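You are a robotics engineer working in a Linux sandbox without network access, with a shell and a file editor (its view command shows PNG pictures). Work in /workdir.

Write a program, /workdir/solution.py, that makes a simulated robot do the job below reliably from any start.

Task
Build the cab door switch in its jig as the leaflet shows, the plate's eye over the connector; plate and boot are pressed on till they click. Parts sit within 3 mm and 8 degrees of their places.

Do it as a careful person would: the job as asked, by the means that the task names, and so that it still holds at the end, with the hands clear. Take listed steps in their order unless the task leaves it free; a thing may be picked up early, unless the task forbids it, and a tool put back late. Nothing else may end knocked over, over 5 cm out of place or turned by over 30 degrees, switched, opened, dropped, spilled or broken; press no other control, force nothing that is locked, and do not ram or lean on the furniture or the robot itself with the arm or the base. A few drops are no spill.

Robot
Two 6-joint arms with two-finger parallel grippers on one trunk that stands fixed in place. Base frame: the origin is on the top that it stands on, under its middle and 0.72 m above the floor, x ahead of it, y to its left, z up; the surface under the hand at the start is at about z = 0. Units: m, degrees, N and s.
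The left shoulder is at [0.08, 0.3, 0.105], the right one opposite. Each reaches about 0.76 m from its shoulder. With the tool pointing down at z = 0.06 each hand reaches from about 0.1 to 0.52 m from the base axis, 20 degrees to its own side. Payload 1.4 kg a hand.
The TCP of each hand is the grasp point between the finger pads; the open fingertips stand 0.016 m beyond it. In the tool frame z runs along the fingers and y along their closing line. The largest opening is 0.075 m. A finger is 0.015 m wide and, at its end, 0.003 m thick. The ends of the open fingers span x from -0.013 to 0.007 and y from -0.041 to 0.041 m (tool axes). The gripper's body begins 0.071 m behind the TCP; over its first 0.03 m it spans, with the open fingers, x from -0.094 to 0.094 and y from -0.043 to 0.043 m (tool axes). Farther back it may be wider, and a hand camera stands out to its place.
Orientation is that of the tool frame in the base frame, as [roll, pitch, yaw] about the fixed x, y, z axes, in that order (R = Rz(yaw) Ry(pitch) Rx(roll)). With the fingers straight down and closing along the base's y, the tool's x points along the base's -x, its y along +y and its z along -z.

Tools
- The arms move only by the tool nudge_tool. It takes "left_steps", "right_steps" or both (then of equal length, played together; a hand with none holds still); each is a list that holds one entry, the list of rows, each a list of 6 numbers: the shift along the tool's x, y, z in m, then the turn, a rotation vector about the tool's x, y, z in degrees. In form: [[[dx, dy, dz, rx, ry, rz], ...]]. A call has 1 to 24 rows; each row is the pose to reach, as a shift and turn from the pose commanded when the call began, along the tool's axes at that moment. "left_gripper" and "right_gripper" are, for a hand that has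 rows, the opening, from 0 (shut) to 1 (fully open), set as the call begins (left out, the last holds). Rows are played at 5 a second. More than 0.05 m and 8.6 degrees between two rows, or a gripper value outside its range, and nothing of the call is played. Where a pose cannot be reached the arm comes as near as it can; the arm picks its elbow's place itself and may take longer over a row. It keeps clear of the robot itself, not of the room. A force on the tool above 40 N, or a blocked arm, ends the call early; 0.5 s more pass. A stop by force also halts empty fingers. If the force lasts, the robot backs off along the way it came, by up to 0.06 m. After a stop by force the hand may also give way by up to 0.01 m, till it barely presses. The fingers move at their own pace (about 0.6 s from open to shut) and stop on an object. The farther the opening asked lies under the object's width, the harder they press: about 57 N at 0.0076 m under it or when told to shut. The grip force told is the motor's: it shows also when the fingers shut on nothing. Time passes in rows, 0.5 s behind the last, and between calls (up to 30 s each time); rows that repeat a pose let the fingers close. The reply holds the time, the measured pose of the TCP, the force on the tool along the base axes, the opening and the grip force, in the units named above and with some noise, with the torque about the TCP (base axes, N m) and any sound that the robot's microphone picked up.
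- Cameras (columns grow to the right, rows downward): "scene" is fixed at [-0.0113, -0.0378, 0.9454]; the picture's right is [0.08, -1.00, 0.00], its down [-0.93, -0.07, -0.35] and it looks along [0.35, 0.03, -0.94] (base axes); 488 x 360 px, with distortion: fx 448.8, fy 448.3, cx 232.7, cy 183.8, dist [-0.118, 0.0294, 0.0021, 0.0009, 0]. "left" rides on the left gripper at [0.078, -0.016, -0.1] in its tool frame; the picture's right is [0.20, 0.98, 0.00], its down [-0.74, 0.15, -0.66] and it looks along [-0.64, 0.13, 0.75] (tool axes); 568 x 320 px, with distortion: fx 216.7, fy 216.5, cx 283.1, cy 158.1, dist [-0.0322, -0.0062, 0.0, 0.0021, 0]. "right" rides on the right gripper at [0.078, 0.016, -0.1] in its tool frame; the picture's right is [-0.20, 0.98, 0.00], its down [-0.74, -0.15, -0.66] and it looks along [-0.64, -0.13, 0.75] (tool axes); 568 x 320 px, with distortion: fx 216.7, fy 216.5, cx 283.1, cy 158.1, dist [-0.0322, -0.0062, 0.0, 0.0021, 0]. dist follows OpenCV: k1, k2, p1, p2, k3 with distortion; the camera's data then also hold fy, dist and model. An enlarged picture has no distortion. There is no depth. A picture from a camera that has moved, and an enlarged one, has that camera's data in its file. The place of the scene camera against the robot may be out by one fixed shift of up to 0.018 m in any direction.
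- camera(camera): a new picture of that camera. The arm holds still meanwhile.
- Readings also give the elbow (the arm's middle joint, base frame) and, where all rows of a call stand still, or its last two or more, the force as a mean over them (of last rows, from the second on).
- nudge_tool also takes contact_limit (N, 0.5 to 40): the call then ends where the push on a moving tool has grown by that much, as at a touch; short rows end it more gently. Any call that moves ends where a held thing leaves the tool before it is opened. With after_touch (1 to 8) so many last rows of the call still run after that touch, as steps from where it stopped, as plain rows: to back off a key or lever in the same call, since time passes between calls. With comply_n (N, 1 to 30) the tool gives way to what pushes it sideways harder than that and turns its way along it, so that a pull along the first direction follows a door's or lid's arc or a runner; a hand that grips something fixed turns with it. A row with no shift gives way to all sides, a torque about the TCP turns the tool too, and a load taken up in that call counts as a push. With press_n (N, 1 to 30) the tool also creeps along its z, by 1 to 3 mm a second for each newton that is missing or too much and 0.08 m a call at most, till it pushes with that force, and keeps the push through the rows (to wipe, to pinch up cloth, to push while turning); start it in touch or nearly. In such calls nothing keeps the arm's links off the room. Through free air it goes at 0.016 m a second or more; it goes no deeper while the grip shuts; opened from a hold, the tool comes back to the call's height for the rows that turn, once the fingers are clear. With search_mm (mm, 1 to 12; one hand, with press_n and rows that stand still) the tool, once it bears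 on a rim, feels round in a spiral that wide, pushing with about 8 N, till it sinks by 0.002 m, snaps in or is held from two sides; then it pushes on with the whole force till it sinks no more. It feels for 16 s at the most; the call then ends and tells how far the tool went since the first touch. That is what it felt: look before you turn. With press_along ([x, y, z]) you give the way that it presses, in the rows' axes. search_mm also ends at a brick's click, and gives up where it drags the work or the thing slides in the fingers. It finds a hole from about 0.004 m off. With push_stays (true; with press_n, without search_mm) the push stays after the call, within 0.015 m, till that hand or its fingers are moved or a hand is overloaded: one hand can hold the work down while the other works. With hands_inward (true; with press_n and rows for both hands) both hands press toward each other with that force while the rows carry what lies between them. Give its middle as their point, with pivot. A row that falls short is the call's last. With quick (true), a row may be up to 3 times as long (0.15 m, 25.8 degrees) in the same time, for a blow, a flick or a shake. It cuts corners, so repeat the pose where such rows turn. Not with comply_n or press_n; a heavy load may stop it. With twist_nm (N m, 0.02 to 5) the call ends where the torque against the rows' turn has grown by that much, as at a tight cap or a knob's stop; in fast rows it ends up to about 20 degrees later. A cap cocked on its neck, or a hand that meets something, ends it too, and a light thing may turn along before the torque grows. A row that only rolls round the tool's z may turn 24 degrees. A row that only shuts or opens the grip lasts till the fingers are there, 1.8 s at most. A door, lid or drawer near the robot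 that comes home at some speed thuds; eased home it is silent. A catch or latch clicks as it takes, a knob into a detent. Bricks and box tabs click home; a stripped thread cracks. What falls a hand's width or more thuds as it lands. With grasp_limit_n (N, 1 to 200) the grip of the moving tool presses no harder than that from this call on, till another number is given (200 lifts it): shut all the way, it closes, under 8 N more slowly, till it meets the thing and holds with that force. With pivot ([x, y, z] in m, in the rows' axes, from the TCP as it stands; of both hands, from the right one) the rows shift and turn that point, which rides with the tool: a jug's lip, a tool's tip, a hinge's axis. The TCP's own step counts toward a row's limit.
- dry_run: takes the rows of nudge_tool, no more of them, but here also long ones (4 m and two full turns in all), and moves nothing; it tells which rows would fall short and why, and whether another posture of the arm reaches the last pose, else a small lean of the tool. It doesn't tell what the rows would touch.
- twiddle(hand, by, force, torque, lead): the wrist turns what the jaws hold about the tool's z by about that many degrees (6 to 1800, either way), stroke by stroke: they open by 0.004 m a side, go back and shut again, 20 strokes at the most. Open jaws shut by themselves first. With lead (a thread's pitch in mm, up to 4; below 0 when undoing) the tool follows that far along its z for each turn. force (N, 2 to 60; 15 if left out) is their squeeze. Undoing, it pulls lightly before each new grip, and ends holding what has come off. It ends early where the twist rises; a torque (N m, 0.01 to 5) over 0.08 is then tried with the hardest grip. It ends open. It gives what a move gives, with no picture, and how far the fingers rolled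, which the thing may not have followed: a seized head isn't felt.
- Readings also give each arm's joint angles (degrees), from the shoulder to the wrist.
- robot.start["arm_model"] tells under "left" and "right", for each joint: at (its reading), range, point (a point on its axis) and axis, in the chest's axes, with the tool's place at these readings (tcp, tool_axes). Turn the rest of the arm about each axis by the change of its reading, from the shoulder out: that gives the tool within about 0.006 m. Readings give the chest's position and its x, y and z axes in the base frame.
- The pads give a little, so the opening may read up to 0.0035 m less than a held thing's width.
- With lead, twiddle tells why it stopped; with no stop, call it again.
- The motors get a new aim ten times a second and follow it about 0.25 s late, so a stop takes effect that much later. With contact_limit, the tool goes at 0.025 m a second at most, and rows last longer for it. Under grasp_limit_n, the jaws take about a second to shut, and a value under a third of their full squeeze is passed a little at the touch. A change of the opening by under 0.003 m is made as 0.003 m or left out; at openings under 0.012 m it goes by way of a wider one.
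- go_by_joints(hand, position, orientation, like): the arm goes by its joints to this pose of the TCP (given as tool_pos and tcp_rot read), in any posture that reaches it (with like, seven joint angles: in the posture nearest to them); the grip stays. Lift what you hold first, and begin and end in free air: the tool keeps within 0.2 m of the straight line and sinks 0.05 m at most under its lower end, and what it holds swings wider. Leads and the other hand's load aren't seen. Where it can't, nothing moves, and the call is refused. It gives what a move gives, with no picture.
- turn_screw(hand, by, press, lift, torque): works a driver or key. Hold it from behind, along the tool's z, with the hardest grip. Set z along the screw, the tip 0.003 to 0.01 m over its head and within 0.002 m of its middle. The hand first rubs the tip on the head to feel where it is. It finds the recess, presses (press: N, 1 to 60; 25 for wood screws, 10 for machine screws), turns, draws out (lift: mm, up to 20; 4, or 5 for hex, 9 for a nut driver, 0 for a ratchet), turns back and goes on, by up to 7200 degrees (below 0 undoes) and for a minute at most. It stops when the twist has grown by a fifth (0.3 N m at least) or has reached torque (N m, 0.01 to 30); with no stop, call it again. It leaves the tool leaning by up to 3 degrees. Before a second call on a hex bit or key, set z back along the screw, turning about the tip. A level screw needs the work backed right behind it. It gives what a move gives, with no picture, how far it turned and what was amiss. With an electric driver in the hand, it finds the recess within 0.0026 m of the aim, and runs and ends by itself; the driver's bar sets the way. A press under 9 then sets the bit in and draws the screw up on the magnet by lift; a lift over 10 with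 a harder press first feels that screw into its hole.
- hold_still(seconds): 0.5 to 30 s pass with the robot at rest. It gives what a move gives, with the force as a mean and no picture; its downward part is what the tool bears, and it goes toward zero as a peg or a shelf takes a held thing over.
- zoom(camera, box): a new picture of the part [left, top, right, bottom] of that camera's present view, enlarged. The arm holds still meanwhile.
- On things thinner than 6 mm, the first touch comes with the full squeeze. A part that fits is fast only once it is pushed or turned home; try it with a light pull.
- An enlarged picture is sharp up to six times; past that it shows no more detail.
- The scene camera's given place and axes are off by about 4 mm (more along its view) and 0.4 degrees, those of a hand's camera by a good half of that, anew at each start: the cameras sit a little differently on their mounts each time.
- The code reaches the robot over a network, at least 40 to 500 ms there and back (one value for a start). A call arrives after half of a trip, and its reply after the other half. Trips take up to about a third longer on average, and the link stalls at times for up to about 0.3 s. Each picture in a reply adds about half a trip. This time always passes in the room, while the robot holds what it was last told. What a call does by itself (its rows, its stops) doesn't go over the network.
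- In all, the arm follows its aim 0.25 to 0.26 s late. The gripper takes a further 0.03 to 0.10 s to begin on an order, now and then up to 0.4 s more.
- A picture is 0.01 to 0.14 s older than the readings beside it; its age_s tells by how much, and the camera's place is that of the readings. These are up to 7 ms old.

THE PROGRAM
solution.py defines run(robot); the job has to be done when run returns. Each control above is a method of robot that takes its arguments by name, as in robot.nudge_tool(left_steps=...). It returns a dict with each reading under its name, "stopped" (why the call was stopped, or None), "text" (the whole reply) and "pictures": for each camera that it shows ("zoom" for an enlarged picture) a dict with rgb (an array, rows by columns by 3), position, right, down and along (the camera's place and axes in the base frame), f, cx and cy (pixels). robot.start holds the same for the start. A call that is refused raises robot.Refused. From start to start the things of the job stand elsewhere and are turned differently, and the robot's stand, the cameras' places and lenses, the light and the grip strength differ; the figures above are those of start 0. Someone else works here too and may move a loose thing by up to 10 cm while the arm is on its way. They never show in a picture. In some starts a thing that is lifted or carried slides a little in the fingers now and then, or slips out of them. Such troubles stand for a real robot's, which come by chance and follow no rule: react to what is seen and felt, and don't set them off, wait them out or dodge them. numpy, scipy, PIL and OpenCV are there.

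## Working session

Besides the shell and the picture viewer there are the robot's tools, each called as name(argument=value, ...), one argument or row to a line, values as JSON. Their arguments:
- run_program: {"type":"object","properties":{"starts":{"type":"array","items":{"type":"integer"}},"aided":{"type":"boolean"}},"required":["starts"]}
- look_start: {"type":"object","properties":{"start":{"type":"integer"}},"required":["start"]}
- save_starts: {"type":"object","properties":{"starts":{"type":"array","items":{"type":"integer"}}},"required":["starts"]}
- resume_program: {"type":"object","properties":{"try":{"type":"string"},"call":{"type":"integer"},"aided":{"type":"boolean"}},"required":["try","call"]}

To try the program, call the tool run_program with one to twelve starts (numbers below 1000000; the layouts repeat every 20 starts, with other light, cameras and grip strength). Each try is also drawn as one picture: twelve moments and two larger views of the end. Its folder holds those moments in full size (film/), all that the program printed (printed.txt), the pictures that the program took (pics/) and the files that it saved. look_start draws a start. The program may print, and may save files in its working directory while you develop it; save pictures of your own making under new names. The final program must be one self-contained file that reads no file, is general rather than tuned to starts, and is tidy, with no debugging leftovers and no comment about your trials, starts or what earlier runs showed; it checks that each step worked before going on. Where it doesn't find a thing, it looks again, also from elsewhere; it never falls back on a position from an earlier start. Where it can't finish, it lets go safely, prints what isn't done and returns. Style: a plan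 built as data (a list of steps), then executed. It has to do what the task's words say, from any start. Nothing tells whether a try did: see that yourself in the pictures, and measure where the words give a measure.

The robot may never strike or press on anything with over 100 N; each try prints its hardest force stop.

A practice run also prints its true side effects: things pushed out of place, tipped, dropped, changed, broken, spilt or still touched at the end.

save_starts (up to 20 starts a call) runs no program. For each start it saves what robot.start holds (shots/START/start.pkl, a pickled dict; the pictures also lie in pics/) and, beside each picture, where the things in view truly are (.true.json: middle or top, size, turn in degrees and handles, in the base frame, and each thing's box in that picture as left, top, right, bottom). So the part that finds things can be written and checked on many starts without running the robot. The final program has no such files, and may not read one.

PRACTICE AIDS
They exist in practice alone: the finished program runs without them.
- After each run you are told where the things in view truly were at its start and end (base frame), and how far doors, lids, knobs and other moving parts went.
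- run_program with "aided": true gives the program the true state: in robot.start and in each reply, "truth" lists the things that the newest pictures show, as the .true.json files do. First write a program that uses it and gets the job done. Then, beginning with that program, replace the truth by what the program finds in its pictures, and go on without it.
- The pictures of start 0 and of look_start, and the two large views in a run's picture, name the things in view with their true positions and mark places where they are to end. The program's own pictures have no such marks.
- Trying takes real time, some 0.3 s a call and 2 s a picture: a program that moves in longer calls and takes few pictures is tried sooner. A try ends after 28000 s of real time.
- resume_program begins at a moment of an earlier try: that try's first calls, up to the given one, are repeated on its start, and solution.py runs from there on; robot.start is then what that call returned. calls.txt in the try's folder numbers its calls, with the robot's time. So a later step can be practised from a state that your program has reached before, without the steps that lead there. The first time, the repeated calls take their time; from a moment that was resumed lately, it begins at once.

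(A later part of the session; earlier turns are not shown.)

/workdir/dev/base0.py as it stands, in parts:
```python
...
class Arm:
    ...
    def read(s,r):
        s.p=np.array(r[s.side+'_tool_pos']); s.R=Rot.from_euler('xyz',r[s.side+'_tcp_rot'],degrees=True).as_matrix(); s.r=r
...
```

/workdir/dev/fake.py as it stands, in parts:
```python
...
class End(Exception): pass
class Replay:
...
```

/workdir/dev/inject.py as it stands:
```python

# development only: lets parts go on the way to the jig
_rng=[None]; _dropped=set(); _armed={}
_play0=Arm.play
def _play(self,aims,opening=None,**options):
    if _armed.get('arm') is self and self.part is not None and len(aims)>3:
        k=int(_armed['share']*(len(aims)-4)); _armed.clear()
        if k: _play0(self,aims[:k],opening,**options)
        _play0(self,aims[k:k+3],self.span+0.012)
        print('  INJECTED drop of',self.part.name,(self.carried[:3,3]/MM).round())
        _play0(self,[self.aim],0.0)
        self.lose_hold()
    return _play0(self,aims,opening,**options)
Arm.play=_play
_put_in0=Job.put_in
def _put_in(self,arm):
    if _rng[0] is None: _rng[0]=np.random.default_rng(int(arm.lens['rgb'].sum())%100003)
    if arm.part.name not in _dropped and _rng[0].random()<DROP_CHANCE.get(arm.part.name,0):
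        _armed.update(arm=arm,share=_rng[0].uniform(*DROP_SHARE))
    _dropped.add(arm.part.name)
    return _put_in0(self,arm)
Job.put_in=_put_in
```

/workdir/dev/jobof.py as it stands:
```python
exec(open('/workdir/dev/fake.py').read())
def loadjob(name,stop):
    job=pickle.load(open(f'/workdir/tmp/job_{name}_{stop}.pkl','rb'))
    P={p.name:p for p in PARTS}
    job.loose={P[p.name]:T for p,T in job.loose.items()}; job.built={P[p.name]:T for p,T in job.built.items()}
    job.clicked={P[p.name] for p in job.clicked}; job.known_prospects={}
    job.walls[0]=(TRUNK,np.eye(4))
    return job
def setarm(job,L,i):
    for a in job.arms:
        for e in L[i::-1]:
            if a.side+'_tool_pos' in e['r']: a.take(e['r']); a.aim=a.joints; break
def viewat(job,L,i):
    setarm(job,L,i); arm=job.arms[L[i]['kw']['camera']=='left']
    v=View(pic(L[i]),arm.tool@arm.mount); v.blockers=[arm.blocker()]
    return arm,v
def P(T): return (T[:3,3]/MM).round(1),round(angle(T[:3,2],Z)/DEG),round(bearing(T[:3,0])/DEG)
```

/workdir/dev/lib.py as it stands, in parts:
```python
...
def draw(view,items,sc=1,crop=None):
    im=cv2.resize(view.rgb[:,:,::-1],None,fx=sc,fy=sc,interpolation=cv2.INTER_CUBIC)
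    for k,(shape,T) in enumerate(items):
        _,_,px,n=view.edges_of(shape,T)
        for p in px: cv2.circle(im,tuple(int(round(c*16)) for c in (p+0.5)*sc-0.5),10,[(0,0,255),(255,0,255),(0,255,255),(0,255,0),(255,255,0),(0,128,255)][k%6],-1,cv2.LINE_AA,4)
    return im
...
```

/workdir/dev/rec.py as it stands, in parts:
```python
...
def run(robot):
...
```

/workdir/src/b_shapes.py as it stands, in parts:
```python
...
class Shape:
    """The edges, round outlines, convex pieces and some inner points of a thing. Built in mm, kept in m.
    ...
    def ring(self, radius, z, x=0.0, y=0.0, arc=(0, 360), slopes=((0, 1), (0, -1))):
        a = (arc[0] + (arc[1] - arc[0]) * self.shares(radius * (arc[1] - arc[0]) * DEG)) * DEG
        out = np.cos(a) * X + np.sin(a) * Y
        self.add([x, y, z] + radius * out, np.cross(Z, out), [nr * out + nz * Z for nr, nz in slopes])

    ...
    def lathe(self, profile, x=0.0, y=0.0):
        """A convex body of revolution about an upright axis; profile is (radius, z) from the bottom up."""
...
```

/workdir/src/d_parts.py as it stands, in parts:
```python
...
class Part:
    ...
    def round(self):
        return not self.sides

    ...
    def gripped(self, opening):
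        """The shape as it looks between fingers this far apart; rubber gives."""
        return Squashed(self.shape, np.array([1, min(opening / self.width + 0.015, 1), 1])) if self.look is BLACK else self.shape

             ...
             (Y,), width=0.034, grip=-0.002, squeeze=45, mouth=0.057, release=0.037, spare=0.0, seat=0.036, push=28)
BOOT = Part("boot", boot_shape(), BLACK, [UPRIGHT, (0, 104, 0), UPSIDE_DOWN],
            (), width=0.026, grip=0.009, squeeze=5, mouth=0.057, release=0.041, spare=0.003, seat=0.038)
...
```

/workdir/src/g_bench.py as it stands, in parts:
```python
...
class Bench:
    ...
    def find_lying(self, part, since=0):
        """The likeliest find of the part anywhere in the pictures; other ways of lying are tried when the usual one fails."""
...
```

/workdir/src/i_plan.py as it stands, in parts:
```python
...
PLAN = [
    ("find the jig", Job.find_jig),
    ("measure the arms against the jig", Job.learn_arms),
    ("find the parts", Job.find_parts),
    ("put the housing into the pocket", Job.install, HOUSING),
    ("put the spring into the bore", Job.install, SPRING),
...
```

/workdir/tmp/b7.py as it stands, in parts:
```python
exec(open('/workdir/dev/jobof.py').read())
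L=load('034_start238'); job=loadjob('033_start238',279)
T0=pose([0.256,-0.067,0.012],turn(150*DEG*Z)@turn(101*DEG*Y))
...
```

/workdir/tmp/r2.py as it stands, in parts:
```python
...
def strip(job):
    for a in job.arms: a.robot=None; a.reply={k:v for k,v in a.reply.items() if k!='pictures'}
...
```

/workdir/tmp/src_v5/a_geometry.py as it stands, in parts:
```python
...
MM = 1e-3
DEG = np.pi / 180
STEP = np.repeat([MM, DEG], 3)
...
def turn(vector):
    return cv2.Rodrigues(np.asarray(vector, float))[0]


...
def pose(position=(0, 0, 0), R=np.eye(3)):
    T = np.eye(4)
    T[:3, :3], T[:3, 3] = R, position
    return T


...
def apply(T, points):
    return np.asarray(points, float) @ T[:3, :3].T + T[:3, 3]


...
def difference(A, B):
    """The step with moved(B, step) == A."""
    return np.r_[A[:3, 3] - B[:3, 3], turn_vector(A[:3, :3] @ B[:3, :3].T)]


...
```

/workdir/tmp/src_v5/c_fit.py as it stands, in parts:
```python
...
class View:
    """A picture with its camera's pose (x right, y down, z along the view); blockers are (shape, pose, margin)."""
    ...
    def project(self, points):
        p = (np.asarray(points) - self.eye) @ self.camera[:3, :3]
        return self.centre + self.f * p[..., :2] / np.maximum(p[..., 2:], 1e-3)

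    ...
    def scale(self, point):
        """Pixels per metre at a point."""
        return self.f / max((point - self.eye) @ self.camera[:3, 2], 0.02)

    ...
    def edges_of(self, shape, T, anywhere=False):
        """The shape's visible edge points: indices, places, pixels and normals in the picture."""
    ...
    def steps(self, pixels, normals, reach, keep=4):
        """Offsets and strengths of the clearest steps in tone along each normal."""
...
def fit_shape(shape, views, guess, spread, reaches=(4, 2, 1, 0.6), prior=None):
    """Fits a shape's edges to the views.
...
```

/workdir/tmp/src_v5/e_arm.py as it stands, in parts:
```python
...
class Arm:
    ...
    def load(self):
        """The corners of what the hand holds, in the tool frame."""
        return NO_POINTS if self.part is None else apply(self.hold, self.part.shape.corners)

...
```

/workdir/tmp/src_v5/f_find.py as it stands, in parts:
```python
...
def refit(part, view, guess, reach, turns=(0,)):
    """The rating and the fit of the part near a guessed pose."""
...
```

View /workdir/tmp/a.png

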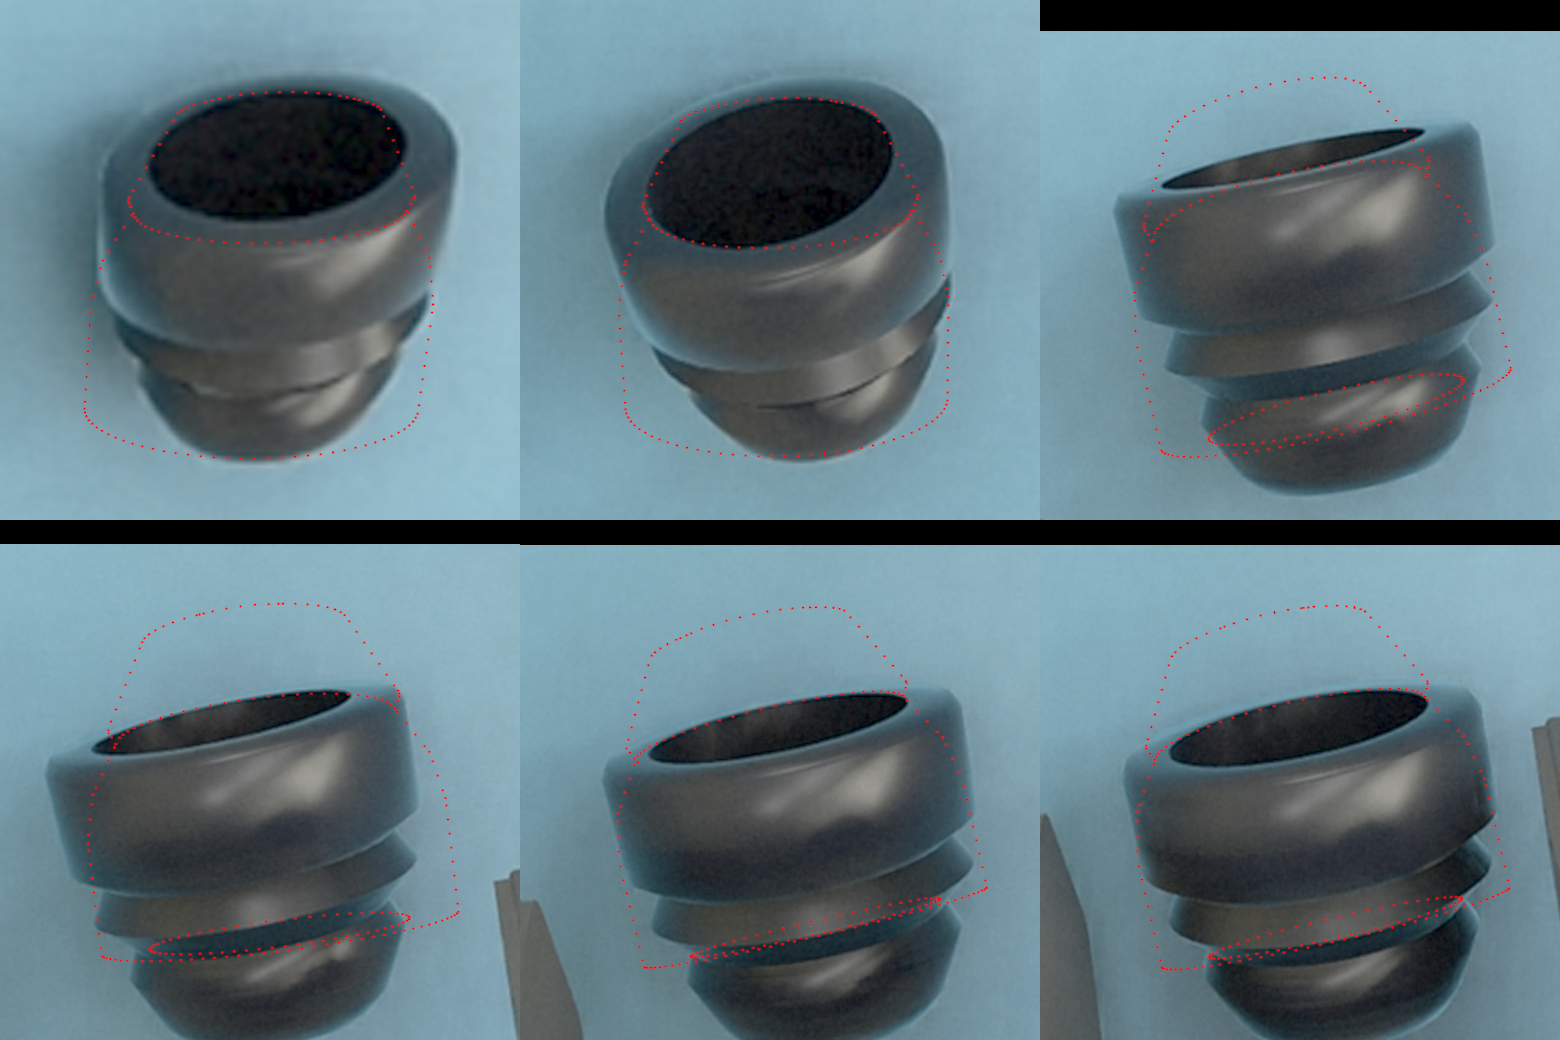

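```bash
cd /workdir; export OMP_NUM_THREADS=1 OPENBLAS_NUM_THREADS=1; cat > tmp/b8.py <<'EOF'
exec(open('/workdir/dev/jobof.py').read())
L=load('034_start238'); job=loadjob('033_start238',279)
def mk(p):
    a,b,c,d,e,f,g,h,i,j,k,l,m,n,o,q=p
    s=Shape(1.0); s.ring(q,0); s.marks=len(s.edges)
    s.lathe([(a,0),(b,c),(b,d),(e,f)]); s.lathe([(e,f),(g,h),(i,j)]); s.lathe([(i,j),(k,l),(m,n),(o,22)])
    return s
p=np.array([12.3,13,0.7,8,10.8,9.6,12.1,11.6,9.4,14,10.5,16.3,7.5,21,4.5,9.4])
old=BOOT.shape; BOOT.shape=mk(p)
C=[]
for idx,Ts in (([290,293,297,299,301,303],[pose([0.256,-0.067,0.012],turn(-30*DEG*Z)@turn(101*DEG*Y))]),([i for i in range(323,343) if L[i]['tag']=='zoom'],[pose([0.362,0.07,0])]),([i for i in range(257,279) if L[i]['tag']=='zoom'][:5],[pose([0.233,-0.017,0.022],turn(np.pi*X))])):
  for i in idx:
    arm,v=viewat(job,L,i)
    val,f=max((refit(BOOT,v,T,0.02,(-10,-5,0,5,10)) for T in Ts),key=first)
    C.append([i,v,f.pose])
def cost(p,refit_=False):
    s=mk(p); out=[]
    for c in C:
        i,v,T=c
        if refit_: T=c[2]=fit_shape(s,[v],T,np.array([5,5,5,4,4,8])*STEP,(1.2,0.7,0.5)).pose
        _,_,px,n=v.edges_of(s,T); w,st=v.steps(px,n,0.8*MM*v.scale(T[:3,3]))
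        out.append((np.minimum(st/0.2,1)*np.exp(-0.5*(w/(0.25*MM*v.scale(T[:3,3])))**2)).max(axis=1).mean())
    return np.mean(out)
for rnd in range(5):
    best=cost(p,True)
    for k in range(len(p)):
        for d in (0.4,-0.4,0.15,-0.15):
            for _ in range(3):
                q=p.copy(); q[k]+=d
                try: c=cost(q)
                except Exception: break
                if c>best+0.0005: best,p=c,q
                else: break
    print(round(best,3),p.round(1),flush=True)
ims=[]
new=mk(p)
for i,v,T in C:
    r=[]
    for s in (old,new):
        BOOT.shape=s; r.append(round(refit(BOOT,v,T,0.002)[0],2))
    print(i,*r,P(T),end=' | ')
    sc=max(1,round(100/(v.scale(T[:3,3])*0.01)))
    im=draw(v,[(new,T)],sc); q=(v.project(apply(T,new.middle))*sc).astype(int)
    im=cv2.copyMakeBorder(im,200,200,200,200,cv2.BORDER_CONSTANT); ims.append((255*(im[q[1]:q[1]+400,q[0]:q[0]+400]/255.)**0.6).astype(np.uint8))
ims=[ims[k] for k in (0,2,3,5,6,8,-2,-1)]
cv2.imwrite('tmp/a.png',np.vstack([np.hstack(ims[k:k+4]) for k in (0,4)]))
EOF
timeout 550 python3 tmp/b8.py 2>&1 | tail | sed 's/array//g'
```

```text
0.735 [11.9 13.   0.7  8.   9.6  9.6 12.1 11.6  9.4 14.4 10.5 16.3  7.6 21.2  4.5  9.4]
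0.762 [11.4 13.   0.7  8.   9.6  9.6 12.1 11.8  9.4 14.4 10.5 16.3  7.6 21.3  4.5  9.4]
0.77 [10.8 13.   0.7  8.   9.6  9.6 12.1 11.8  9.4 14.4 10.5 16.3  7.6 21.4  4.5  9.4]
0.776 [10.  13.   0.7  8.   9.8  9.6 12.1 11.8  9.4 14.4 10.5 16.4  7.6 21.4  4.5  9.4]
0.778 [ 9.8 13.   0.7  8.   9.8  9.6 12.1 11.9  9.4 14.4 10.5 16.4  7.6 21.4  4.5  9.4]
290 0.62 0.73 (([255.2, -66.6,  11.4]), 100, 148) | 293 0.71 0.9 (([255.3, -66.1,  11.9]), 100, 150) | 297 0.64 0.85 (([252.3, -65.8,  12.6]), 101, 148) | 299 0.63 0.88 (([252.4, -65.3,  12.2]), 101, 148) | 301 0.65 0.88 (([252.2, -65.3,  13.2]), 100, 148) | 303 0.68 0.92 (([252.3, -65. ,  12.8]), 100, 150) | 329 0.91 0.78 (([365.9,  69.8,  -2. ]), 4, -5) | 332 0.82 0.79 (([364.5,  68.5,  -0. ]), 3, 0) | 336 0.92 0.88 (([363.9,  68.4,   0.7]), 2, 0) | 338 0.91 0.86 (([363.8,  68.4,   0.7]), 2, -10) | 340 0.9 0.86 (([363.9,  68.7,   1.1]), 2, 5) | 342 0.92 0.88 (([363.8,  68.9,   1. ]), 0, 5) | 261 0.85 0.75 (([234.3, -20.5,  19.8]), 179, 5) | 264 0.98 0.96 (([234.6, -18.6,  24.2]), 179, 5) | 268 0.59 0.56 (([234.3, -17.9,  26.7]), 179, 0) | 270 0.36 0.34 (([235.2, -17.6,  26.9]), 179, -5) | 272 0.35 0.34 (([236.3, -17.3,  26.9]), 179, 0) | 
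```

View /workdir/tmp/a.png

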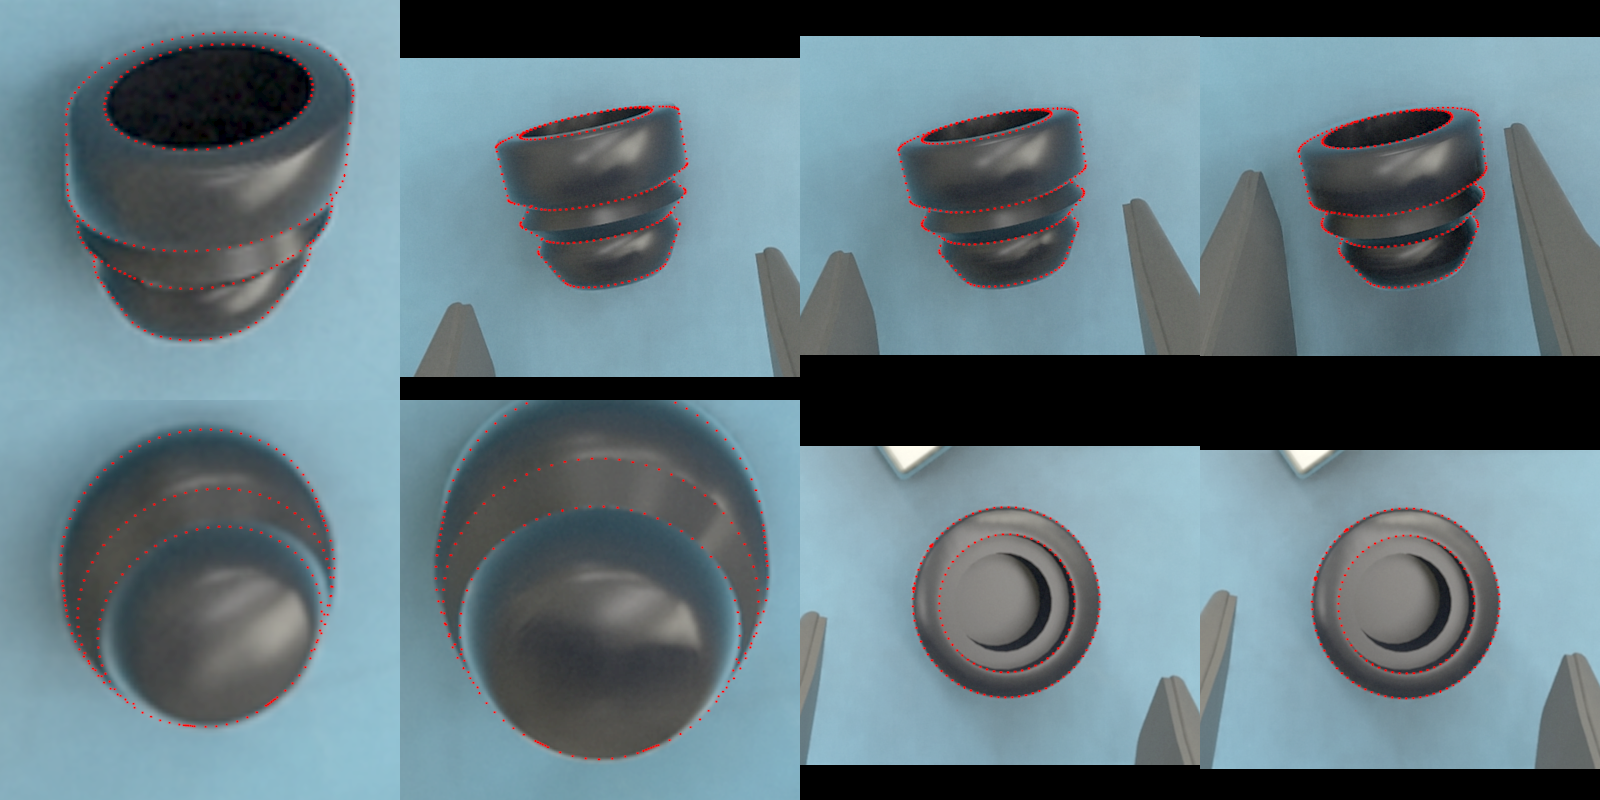

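```bash
cd /workdir; export OMP_NUM_THREADS=1 OPENBLAS_NUM_THREADS=1; cat > tmp/b9.py <<'EOF'
exec(open('/workdir/dev/fake.py').read())
import io,contextlib
def mk():
    s=Shape(1.0); s.ring(9.4,0); s.marks=len(s.edges)
    s.lathe([(11.5,0),(13,0.7),(13,8),(9.8,9.6)]); s.lathe([(9.8,9.6),(12.1,11.8),(9.4,14.4)]); s.lathe([(9.4,14.4),(10.5,16.4),(7.6,21.3),(4.5,22)])
    return s
old,new=BOOT.shape,mk()
if sys.argv[1]=='hand':
    C=pickle.load(open('tmp/boot_a.pkl','rb'))+pickle.load(open('tmp/boot_b.pkl','rb')); R=[]
    for c in C:
        views=[View(*v) for v in c['views']]; r=[]
        for s in (old,new):
            BOOT.shape=s
            r.append(max((fit_shape(BOOT.gripped(c['opening']),views,T,c['spread'],(3,2,1.2,0.7,0.5)) for T in c['starts']),key=lambda f:f.score))
        R.append([r[0].score,r[1].score,*np.abs(difference(r[0].pose,r[1].pose)/STEP)])
    print(np.mean(R,0).round(2),np.min(R,0).round(2),np.max(R,0).round(2)); sys.exit()
def fp(self):
    for s in (old,new):
        BOOT.shape=s
        with contextlib.redirect_stdout(io.StringIO()) as b: self.find_lying(BOOT)
        OUT.append(b.getvalue().strip().split('\n')[0][17:])
    raise End('')
PLAN[2]=('x',fp)
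for name in sys.argv[1:]:
    OUT=[]; BOOT.shape=old
    try:
        with contextlib.redirect_stdout(io.StringIO()): run(Replay(name))
    except End as e: pass
    print(name,*OUT,sep='\n   ',flush=True)
EOF
(timeout 570 python3 tmp/b9.py 033_start23{1,2,3,4,5,6,7} 2>&1 | tail -21 > tmp/o1.txt) & (timeout 200 python3 tmp/b9.py hand 2>&1 | tail -3;  timeout 370 python3 tmp/b9.py 033_start2{38,39,40,41,42} 2>&1 | tail -15); wait; cat tmp/o1.txt
```

```text
[0.7  0.63 0.16 0.16 0.51 0.69 1.07 0.27] [0.6  0.48 0.01 0.   0.   0.02 0.1  0.01] [0.81 0.75 0.69 0.75 1.18 2.31 4.13 1.85]
033_start238
   (0.83, [270.0, -118.0, 1.0], 2)]
   (0.76, [269.0, -117.0, -2.0], 2)]
033_start239
   (0.79, [311.0, -154.0, -1.0], 1), (0.27, [432.0, 65.0, 9.0], 1)]
   (0.71, [311.0, -154.0, -0.0], 1)]
033_start240
   (0.73, [170.0, -113.0, -4.0], 3), (0.18, [367.0, 218.0, 11.0], 0)]
   (0.71, [168.0, -113.0, -6.0], 2)]
033_start241
   (0.75, [369.0, -178.0, -5.0], 2)]
   (0.65, [369.0, -178.0, -4.0], 2)]
033_start242
   (0.71, [179.0, -210.0, -2.0], 3)]
   (0.6, [178.0, -210.0, -5.0], 4)]
033_start231
   (0.77, [354.0, -119.0, -1.0], 3)]
   (0.59, [354.0, -119.0, -1.0], 4)]
033_start232
   (0.86, [208.0, -83.0, -1.0], 0)]
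   (0.7, [207.0, -81.0, -2.0], 2), (0.34, [210.0, -64.0, 11.0], 1)]
033_start233
   (0.85, [290.0, 59.0, 1.0], 3)]
   (0.76, [290.0, 59.0, 0.0], 4), (0.17, [161.0, 159.0, 25.0], 2)]
033_start234
   (0.84, [232.0, -106.0, 1.0], 2)]
   (0.75, [232.0, -106.0, 2.0], 2)]
033_start235
   (0.83, [307.0, -93.0, -2.0], 2), (0.17, [292.0, 132.0, -1.0], 1)]
   (0.72, [307.0, -91.0, -1.0], 2)]
033_start236
   (0.81, [390.0, -10.0, -2.0], 0), (0.63, [377.0, -15.0, 10.0], 2)]
   (0.72, [390.0, -9.0, -1.0], 1), (0.54, [376.0, -16.0, 10.0], 1)]
033_start237
   (0.81, [242.0, 35.0, 1.0], 1)]
   (0.68, [242.0, 36.0, 1.0], 2), (0.11, [288.0, 167.0, 9.0], 2)]
```

```bash
cd /workdir; sed -i 's/(0, 104, 0)/(0, 101, 0)/' src/d_parts.py; cat > dev/drop_b.py <<'EOF'
DROP_CHANCE=dict(housing=0.5,spring=0.4,plunger=0.5,plate=0.7,boot=0.9); DROP_SHARE=(0.1,0.85)
EOF
bash dev/mk.sh dev/drop_b.py dev/inject.py
```

```text
2256 solution.py
```

run_program(
  starts=[251,252,253,254,255,256,257,258],
  aided=true,
)

```text
start 251: the program ran to its end; ended at 998 s after 558 calls; force stops 0; side effects: none; picture: runs/035_start251/film.png
truly, at the start (base frame, m): brown switch housing middle [0.157, -0.163, 0.018], turned -129.0 degrees; coil spring middle [0.345, -0.048, 0.013], turned 171.0 degrees; white plunger middle [0.283, 0.194, 0.015], turned -152.0 degrees; steel switch plate middle [0.228, -0.019, 0.01], turned 111.0 degrees; black rubber boot middle [0.351, -0.12, 0.011], turned -136.0 degrees; boot tip middle [0.338, 0.26, 0.018], slid to 0.0 (shut 0.0, open 0.004); boot tip middle [0.328, 0.33, 0.018], slid to 0.0 (shut 0.0, open 0.004); grey switch cover middle [0.351, 0.256, 0.008], turned -16.0 degrees; grey switch cover middle [0.342, 0.331, 0.008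], turned 6.0 degrees; red thumb screw middle [0.368, 0.44, 0.024], turned -90.0 degrees; grey switch cover middle [0.241, 0.258, 0.008], turned 11.0 degrees; grey switch cover middle [0.232, 0.323, 0.008], turned -10.0 degrees; red thumb screw middle [0.368, 0.48, 0.024], turned -90.0 degrees; small kit board middle [0.288, 0.145, 0.011], turned -90.0 degrees; screw holder middle [0.368, 0.5, 0.008], turned -90.0 degrees; red thumb screw middle [0.368, 0.52, 0.024], turned -90.0 degrees
truly, at the end (base frame, m): brown switch housing middle [0.268, 0.012, 0.03], turned -90.0 degrees; steel switch plate middle [0.269, 0.002, 0.047], turned -89.0 degrees; black rubber boot middle [0.268, 0.02, 0.061], turned -132.0 degrees; grey switch cover middle [0.232, 0.323, 0.008], turned -10.0 degrees; grey switch cover middle [0.241, 0.258, 0.008], turned 11.0 degrees; boot tip middle [0.328, 0.33, 0.018], slid to 0.0 (shut 0.0, open 0.004); grey switch cover middle [0.342, 0.331, 0.008], turned 6.0 degrees; boot tip middle [0.338, 0.26, 0.018], slid to 0.0 (shut 0.0, open 0.004); grey switch cover middle [0.351, 0.256, 0.008], turned -16.0 degrees; red thumb screw middle [0.368, 0.44, 0.024], turned -90.0 degrees; red thumb screw middle [0.368, 0.48, 0.024], turned -90.0 degrees; small kit board middle [0.288, 0.146, 0.011], turned -91.0 degrees; screw holder middle [0.368, 0.5, 0.008], turned -90.0 degrees; red thumb screw middle [0.368, 0.52, 0.024], turned -90.0 degrees; leaflet middle [0.537, 0.5, 0.133], turned -90.0 degrees; switch carrier middle [0.293, 0.7, 0.008], turned -90.0 degrees
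truly, parts that move: boot tip slides from 0 (shut) to 4 (open) mm: 0 at the start, 0 to 0 on the way, 0 at the end
EXC 0 troubles 6 The switch is built.
calls 559 pics 167 cpu 164

start 252: the program ran to its end; ended at 1075 s after 676 calls; force stops 0; side effects: none; picture: runs/035_start252/film.png
truly, at the start (base frame, m): brown switch housing middle [0.197, -0.151, 0.018], turned 81.0 degrees; coil spring middle [0.3, -0.094, 0.013], turned -131.0 degrees; white plunger middle [0.309, 0.071, 0.015], turned 145.0 degrees; steel switch plate middle [0.282, -0.009, 0.009], turned 17.0 degrees; black rubber boot middle [0.208, -0.081, 0.011], turned 165.0 degrees; grey switch cover middle [0.301, 0.256, 0.008], turned -16.0 degrees; grey switch cover middle [0.292, 0.331, 0.008], turned 6.0 degrees; red thumb screw middle [0.318, 0.44, 0.024], turned -90.0 degrees; red thumb screw middle [0.318, 0.48, 0.024], turned -90.0 degrees; leaflet middle [0.487, 0.5, 0.133], turned -90.0 degrees; grey switch cover middle [0.191, 0.258, 0.008], turned 11.0 degrees; screw holder middle [0.318, 0.5, 0.008], turned -90.0 degrees; grey switch cover middle [0.182, 0.323, 0.008], turned -10.0 degrees; small kit board middle [0.238, 0.145, 0.011], turned -90.0 degrees; red thumb screw middle [0.318, 0.52, 0.024], turned -90.0 degrees; leaflet middle [0.482, -0.013, 0.133], turned -92.0 degrees
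truly, at the end (base frame, m): brown switch housing middle [0.218, 0.012, 0.03], turned -90.0 degrees; steel switch plate middle [0.218, 0.001, 0.047], turned -90.0 degrees; black rubber boot middle [0.218, 0.02, 0.061], turned -95.0 degrees; grey switch cover middle [0.182, 0.323, 0.008], turned -10.0 degrees; grey switch cover middle [0.292, 0.331, 0.008], turned 6.0 degrees; grey switch cover middle [0.191, 0.258, 0.008], turned 11.0 degrees; grey switch cover middle [0.301, 0.256, 0.008], turned -16.0 degrees; red thumb screw middle [0.318, 0.44, 0.024], turned -90.0 degrees; red thumb screw middle [0.318, 0.48, 0.024], turned -90.0 degrees; small kit board middle [0.238, 0.145, 0.011], turned -90.0 degrees; screw holder middle [0.318, 0.5, 0.008], turned -90.0 degrees; red thumb screw middle [0.318, 0.52, 0.024], turned -90.0 degrees; leaflet middle [0.487, 0.5, 0.133], turned -90.0 degrees; switch carrier middle [0.243, 0.7, 0.008], turned -90.0 degrees; blue door switch middle [0.309, 0.691, 0.018], turned -90.0 degrees; leaflet middle [0.482, -0.013, 0.133], turned -92.0 degrees
truly, parts that move: boot tip slides from 0 (shut) to 4 (open) mm: 0 at the start, 0 to 0 on the way, 0 at the end
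EXC 0 troubles 9 The switch is built.
calls 677 pics 188 cpu 217

start 253: the program ran to its end; ended at 765 s after 380 calls; force stops 0; side effects: none; picture: runs/035_start253/film.png
truly, at the start (base frame, m): brown switch housing middle [0.187, -0.074, 0.018], turned 124.0 degrees; coil spring middle [0.278, -0.008, 0.013], turned 36.0 degrees; white plunger middle [0.228, -0.13, 0.015], turned 38.0 degrees; steel switch plate middle [0.273, 0.237, 0.006], turned 113.0 degrees; black rubber boot middle [0.289, 0.057, 0.011], turned -8.0 degrees; boot tip middle [0.256, 0.288, 0.018], slid to 0.0 (shut 0.0, open 0.004); grey switch cover middle [0.268, 0.283, 0.008], turned -22.0 degrees; boot tip middle [0.278, 0.38, 0.018], slid to 0.0 (shut 0.0, open 0.004); grey switch cover middle [0.292, 0.381, 0.008], turned 6.0 degrees; grey switch cover middle [0.191, 0.308, 0.008], turned 11.0 degrees; grey switch cover middle [0.182, 0.373, 0.008], turned -10.0 degrees; boot tip middle [0.168, 0.375, 0.018], slid to 0.0 (shut 0.0, open 0.004); small kit board middle [0.195, 0.179, 0.011], turned -96.0 degrees; red thumb screw middle [0.318, 0.49, 0.024], turned -90.0 degrees; red thumb screw middle [0.318, 0.53, 0.024], turned -90.0 degrees; screw holder middle [0.318, 0.55, 0.008], turned -90.0 degrees
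truly, at the end (base frame, m): brown switch housing middle [0.201, -0.054, 0.017], turned 158.0 degrees; coil spring middle [0.278, -0.008, 0.013], turned 36.0 degrees; white plunger middle [0.228, -0.13, 0.015], turned 38.0 degrees; steel switch plate middle [0.273, 0.237, 0.006], turned 113.0 degrees; black rubber boot middle [0.289, 0.057, 0.011], turned -8.0 degrees; boot tip middle [0.256, 0.288, 0.018], slid to 0.0 (shut 0.0, open 0.004); boot tip middle [0.168, 0.375, 0.018], slid to 0.0 (shut 0.0, open 0.004); grey switch cover middle [0.191, 0.308, 0.008], turned 11.0 degrees; boot tip middle [0.278, 0.38, 0.018], slid to 0.0 (shut 0.0, open 0.004); grey switch cover middle [0.182, 0.373, 0.008], turned -10.0 degrees; grey switch cover middle [0.268, 0.283, 0.008], turned -22.0 degrees; grey switch cover middle [0.292, 0.381, 0.008], turned 6.0 degrees; small kit board middle [0.195, 0.179, 0.011], turned -96.0 degrees; red thumb screw middle [0.318, 0.49, 0.024], turned -90.0 degrees; red thumb screw middle [0.318, 0.53, 0.024], turned -90.0 degrees; screw holder middle [0.318, 0.55, 0.008], turned -90.0 degrees
truly, parts that move: boot tip slides from 0 (shut) to 4 (open) mm: 0 at the start, 0 to 0 on the way, 0 at the end
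EXC 0 troubles 4 Not done: put the housing into the pocket; put the spring in
calls 381 pics 131 cpu 287

start 254: the program ran to its end; ended at 655 s after 425 calls; force stops 0; side effects: none; picture: runs/035_start254/film.png
truly, at the start (base frame, m): brown switch housing middle [0.159, -0.106, 0.018], turned 60.0 degrees; coil spring middle [0.252, 0.0, 0.023], turned -90.0 degrees; white plunger middle [0.1, 0.099, 0.015], turned 118.0 degrees; steel switch plate middle [0.106, 0.011, 0.006], turned -147.0 degrees; black rubber boot middle [0.233, -0.105, 0.011], turned -44.0 degrees; boot tip middle [0.288, 0.26, 0.018], slid to 0.0 (shut 0.0, open 0.004); grey switch cover middle [0.301, 0.256, 0.008], turned -16.0 degrees; boot tip middle [0.278, 0.33, 0.018], slid to 0.0 (shut 0.0, open 0.004); grey switch cover middle [0.292, 0.331, 0.008], turned 6.0 degrees; small kit board middle [0.238, 0.145, 0.011], turned -90.0 degrees; leaflet middle [0.406, -0.102, 0.133], turned -90.0 degrees; grey switch cover middle [0.191, 0.258, 0.008], turned 11.0 degrees; red thumb screw middle [0.318, 0.44, 0.024], turned -90.0 degrees; grey switch cover middle [0.182, 0.323, 0.008], turned -10.0 degrees; boot tip middle [0.168, 0.325, 0.018], slid to 0.0 (shut 0.0, open 0.004); red thumb screw middle [0.318, 0.48, 0.024], turned -90.0 degrees
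truly, at the end (base frame, m): brown switch housing middle [0.218, 0.012, 0.03], turned -90.0 degrees; steel switch plate middle [0.218, 0.002, 0.047], turned -89.0 degrees; black rubber boot middle [0.218, 0.02, 0.061], turned -25.0 degrees; boot tip middle [0.168, 0.325, 0.018], slid to 0.0 (shut 0.0, open 0.004); boot tip middle [0.278, 0.33, 0.018], slid to 0.0 (shut 0.0, open 0.004); grey switch cover middle [0.182, 0.323, 0.008], turned -10.0 degrees; grey switch cover middle [0.292, 0.331, 0.008], turned 6.0 degrees; boot tip middle [0.178, 0.255, 0.018], slid to 0.0 (shut 0.0, open 0.004); grey switch cover middle [0.191, 0.258, 0.008], turned 11.0 degrees; boot tip middle [0.288, 0.26, 0.018], slid to 0.0 (shut 0.0, open 0.004); grey switch cover middle [0.301, 0.256, 0.008], turned -16.0 degrees; red thumb screw middle [0.318, 0.44, 0.024], turned -90.0 degrees; red thumb screw middle [0.318, 0.48, 0.024], turned -90.0 degrees; small kit board middle [0.238, 0.145, 0.011], turned -90.0 degrees; screw holder middle [0.318, 0.5, 0.008], turned -90.0 degrees; red thumb screw middle [0.318, 0.52, 0.024], turned -90.0 degrees
truly, parts that move: boot tip slides from 0 (shut) to 4 (open) mm: 0 at the start, 0 to 0 on the way, 0 at the end
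EXC 0 troubles 5 The switch is built.
calls 426 pics 123 cpu 155

start 255: the program ran to its end; ended at 1037 s after 548 calls; force stops 0; side effects: none; picture: runs/035_start255/film.png
truly, at the start (base frame, m): brown switch housing middle [0.227, 0.099, 0.018], turned -75.0 degrees; coil spring middle [0.207, 0.04, 0.013], turned 28.0 degrees; white plunger middle [0.402, 0.021, 0.015], turned -163.0 degrees; steel switch plate middle [0.406, -0.046, 0.006], turned 94.0 degrees; black rubber boot middle [0.302, -0.092, 0.011], turned 58.0 degrees; boot tip middle [0.388, 0.26, 0.018], slid to 0.0 (shut 0.0, open 0.004); boot tip middle [0.378, 0.33, 0.018], slid to 0.0 (shut 0.0, open 0.004); grey switch cover middle [0.401, 0.256, 0.008], turned -16.0 degrees; grey switch cover middle [0.392, 0.331, 0.008], turned 6.0 degrees; grey switch cover middle [0.291, 0.258, 0.008], turned 11.0 degrees; grey switch cover middle [0.282, 0.323, 0.008], turned -10.0 degrees; boot tip middle [0.268, 0.325, 0.018], slid to 0.0 (shut 0.0, open 0.004); red thumb screw middle [0.418, 0.44, 0.024], turned -90.0 degrees; small kit board middle [0.338, 0.145, 0.011], turned -90.0 degrees; red thumb screw middle [0.418, 0.48, 0.024], turned -90.0 degrees; screw holder middle [0.418, 0.5, 0.008], turned -90.0 degrees
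truly, at the end (base frame, m): brown switch housing middle [0.318, 0.012, 0.03], turned -90.0 degrees; white plunger middle [0.318, 0.02, 0.052], turned -167.0 degrees; steel switch plate middle [0.318, 0.002, 0.047], turned -90.0 degrees; black rubber boot middle [0.318, 0.02, 0.061], turned 69.0 degrees; boot tip middle [0.268, 0.325, 0.018], slid to 0.0 (shut 0.0, open 0.004); grey switch cover middle [0.282, 0.323, 0.008], turned -10.0 degrees; grey switch cover middle [0.291, 0.258, 0.008], turned 11.0 degrees; boot tip middle [0.378, 0.33, 0.018], slid to 0.0 (shut 0.0, open 0.004); grey switch cover middle [0.392, 0.331, 0.008], turned 6.0 degrees; boot tip middle [0.388, 0.26, 0.018], slid to 0.0 (shut 0.0, open 0.004); grey switch cover middle [0.401, 0.256, 0.008], turned -16.0 degrees; red thumb screw middle [0.418, 0.44, 0.024], turned -90.0 degrees; small kit board middle [0.338, 0.145, 0.011], turned -90.0 degrees; red thumb screw middle [0.418, 0.48, 0.024], turned -90.0 degrees; screw holder middle [0.418, 0.5, 0.008], turned -90.0 degrees; red thumb screw middle [0.418, 0.52, 0.024], turned -90.0 degrees
truly, parts that move: boot tip slides from 0 (shut) to 4 (open) mm: 0 at the start, 0 to 0 on the way, 0 at the end
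EXC 0 troubles 4 The switch is built.
calls 549 pics 161 cpu 209

start 256: the program ran to its end; ended at 1171 s after 629 calls; force stops 0; side effects: none; picture: runs/035_start256/film.png
truly, at the start (base frame, m): brown switch housing middle [0.187, -0.143, 0.018], turned -101.0 degrees; coil spring middle [0.245, -0.128, 0.013], turned -120.0 degrees; white plunger middle [0.226, 0.004, 0.015], turned -22.0 degrees; steel switch plate middle [0.368, 0.181, 0.006], turned -131.0 degrees; black rubber boot middle [0.384, -0.01, 0.011], turned -52.0 degrees; boot tip middle [0.378, 0.28, 0.018], slid to 0.0 (shut 0.0, open 0.004); grey switch cover middle [0.392, 0.281, 0.008], turned 6.0 degrees; boot tip middle [0.403, 0.231, 0.018], slid to 0.0 (shut 0.0, open 0.004); red thumb screw middle [0.418, 0.39, 0.024], turned -90.0 degrees; grey switch cover middle [0.416, 0.226, 0.008], turned -22.0 degrees; red thumb screw middle [0.418, 0.43, 0.024], turned -90.0 degrees; grey switch cover middle [0.282, 0.273, 0.008], turned -10.0 degrees; grey switch cover middle [0.291, 0.208, 0.008], turned 11.0 degrees; screw holder middle [0.418, 0.45, 0.008], turned -90.0 degrees; red thumb screw middle [0.418, 0.47, 0.024], turned -90.0 degrees; small kit board middle [0.342, 0.122, 0.011], turned -96.0 degrees
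truly, at the end (base frame, m): brown switch housing middle [0.318, -0.038, 0.03], turned -90.0 degrees; white plunger middle [0.318, -0.03, 0.052], turned -135.0 degrees; steel switch plate middle [0.318, -0.048, 0.047], turned -90.0 degrees; black rubber boot middle [0.463, -0.025, 0.011], turned -141.0 degrees; boot tip middle [0.268, 0.275, 0.018], slid to 0.0 (shut 0.0, open 0.004); grey switch cover middle [0.282, 0.273, 0.008], turned -10.0 degrees; grey switch cover middle [0.291, 0.208, 0.008], turned 11.0 degrees; boot tip middle [0.378, 0.28, 0.018], slid to 0.0 (shut 0.0, open 0.004); grey switch cover middle [0.392, 0.281, 0.008], turned 6.0 degrees; red thumb screw middle [0.418, 0.39, 0.024], turned -90.0 degrees; boot tip middle [0.403, 0.231, 0.018], slid to 0.0 (shut 0.0, open 0.004); red thumb screw middle [0.418, 0.43, 0.024], turned -90.0 degrees; grey switch cover middle [0.416, 0.226, 0.008], turned -22.0 degrees; red thumb screw middle [0.418, 0.47, 0.024], turned -90.0 degrees; screw holder middle [0.418, 0.45, 0.008], turned -90.0 degrees; small kit board middle [0.342, 0.122, 0.011], turned -96.0 degrees
truly, parts that move: boot tip slides from 0 (shut) to 4 (open) mm: 0 at the start, 0 to 0 on the way, 0 at the end
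EXC 0 troubles 6 Not done: put the boot on; press the boot till it clicks; ta
calls 630 pics 203 cpu 352

start 257: the program ran to its end; ended at 1070 s after 644 calls; force stops 0; side effects: none; picture: runs/035_start257/film.png
truly, at the start (base frame, m): brown switch housing middle [0.443, -0.083, 0.018], turned 110.0 degrees; coil spring middle [0.446, 0.207, 0.013], turned 52.0 degrees; white plunger middle [0.329, -0.077, 0.015], turned 20.0 degrees; steel switch plate middle [0.226, 0.161, 0.006], turned 63.0 degrees; black rubber boot middle [0.242, 0.035, 0.011], turned -25.0 degrees; boot tip middle [0.388, 0.31, 0.018], slid to 0.0 (shut 0.0, open 0.004); grey switch cover middle [0.401, 0.306, 0.008], turned -16.0 degrees; boot tip middle [0.378, 0.38, 0.018], slid to 0.0 (shut 0.0, open 0.004); grey switch cover middle [0.392, 0.381, 0.008], turned 6.0 degrees; grey switch cover middle [0.291, 0.308, 0.008], turned 11.0 degrees; small kit board middle [0.338, 0.195, 0.011], turned -90.0 degrees; grey switch cover middle [0.282, 0.373, 0.008], turned -10.0 degrees; red thumb screw middle [0.418, 0.49, 0.024], turned -90.0 degrees; red thumb screw middle [0.418, 0.53, 0.024], turned -90.0 degrees; screw holder middle [0.418, 0.55, 0.008], turned -90.0 degrees; red thumb screw middle [0.418, 0.57, 0.024], turned -90.0 degrees
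truly, at the end (base frame, m): brown switch housing middle [0.318, 0.062, 0.03], turned -90.0 degrees; coil spring middle [0.318, 0.07, 0.031], turned -174.0 degrees; steel switch plate middle [0.318, 0.052, 0.047], turned -90.0 degrees; black rubber boot middle [0.318, 0.07, 0.061], turned 46.0 degrees; grey switch cover middle [0.282, 0.373, 0.008], turned -10.0 degrees; grey switch cover middle [0.291, 0.308, 0.008], turned 11.0 degrees; boot tip middle [0.378, 0.38, 0.018], slid to 0.0 (shut 0.0, open 0.004); boot tip middle [0.388, 0.31, 0.018], slid to 0.0 (shut 0.0, open 0.004); grey switch cover middle [0.392, 0.381, 0.008], turned 6.0 degrees; small kit board middle [0.338, 0.195, 0.011], turned -90.0 degrees; grey switch cover middle [0.401, 0.306, 0.008], turned -16.0 degrees; red thumb screw middle [0.418, 0.49, 0.024], turned -90.0 degrees; red thumb screw middle [0.418, 0.53, 0.024], turned -90.0 degrees; screw holder middle [0.418, 0.55, 0.008], turned -90.0 degrees; red thumb screw middle [0.418, 0.57, 0.024], turned -90.0 degrees; leaflet middle [0.587, 0.55, 0.133], turned -90.0 degrees
truly, parts that move: boot tip slides from 0 (shut) to 4 (open) mm: 0 at the start, 0 to 0 on the way, 0 at the end
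EXC 0 troubles 7 The switch is built.
calls 645 pics 184 cpu 183

start 258: the program ran to its end; ended at 570 s after 339 calls; force stops 0; side effects: none; picture: runs/035_start258/film.png
truly, at the start (base frame, m): brown switch housing middle [0.14, -0.025, 0.018], turned -141.0 degrees; coil spring middle [0.254, 0.259, 0.013], turned 91.0 degrees; white plunger middle [0.308, -0.038, 0.015], turned -96.0 degrees; steel switch plate middle [0.196, 0.061, 0.006], turned -158.0 degrees; black rubber boot middle [0.267, -0.117, 0.011], turned -5.0 degrees; boot tip middle [0.338, 0.31, 0.018], slid to 0.0 (shut 0.0, open 0.004); grey switch cover middle [0.351, 0.306, 0.008], turned -16.0 degrees; boot tip middle [0.328, 0.38, 0.018], slid to 0.0 (shut 0.0, open 0.004); grey switch cover middle [0.342, 0.381, 0.008], turned 6.0 degrees; small kit board middle [0.288, 0.195, 0.011], turned -90.0 degrees; grey switch cover middle [0.241, 0.308, 0.008], turned 11.0 degrees; grey switch cover middle [0.232, 0.373, 0.008], turned -10.0 degrees; red thumb screw middle [0.368, 0.49, 0.024], turned -90.0 degrees; red thumb screw middle [0.368, 0.53, 0.024], turned -90.0 degrees; screw holder middle [0.368, 0.55, 0.008], turned -90.0 degrees; red thumb screw middle [0.368, 0.57, 0.024], turned -90.0 degrees
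truly, at the end (base frame, m): brown switch housing middle [0.268, 0.062, 0.03], turned -90.0 degrees; steel switch plate middle [0.268, 0.052, 0.047], turned -90.0 degrees; black rubber boot middle [0.268, 0.07, 0.061], turned 55.0 degrees; grey switch cover middle [0.241, 0.308, 0.008], turned 11.0 degrees; grey switch cover middle [0.232, 0.373, 0.008], turned -10.0 degrees; boot tip middle [0.328, 0.38, 0.018], slid to 0.0 (shut 0.0, open 0.004); boot tip middle [0.338, 0.31, 0.018], slid to 0.0 (shut 0.0, open 0.004); grey switch cover middle [0.342, 0.381, 0.008], turned 6.0 degrees; grey switch cover middle [0.351, 0.306, 0.008], turned -16.0 degrees; small kit board middle [0.288, 0.195, 0.011], turned -90.0 degrees; red thumb screw middle [0.368, 0.49, 0.024], turned -90.0 degrees; red thumb screw middle [0.368, 0.53, 0.024], turned -90.0 degrees; screw holder middle [0.368, 0.55, 0.008], turned -90.0 degrees; red thumb screw middle [0.368, 0.57, 0.024], turned -90.0 degrees; leaflet middle [0.537, 0.55, 0.133], turned -90.0 degrees; switch carrier middle [0.293, 0.75, 0.008], turned -90.0 degrees
truly, parts that move: boot tip slides from 0 (shut) to 4 (open) mm: 0 at the start, 0 to 0 on the way, 0 at the end
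EXC 0 troubles 1 The switch is built.
calls 340 pics 106 cpu 92
```

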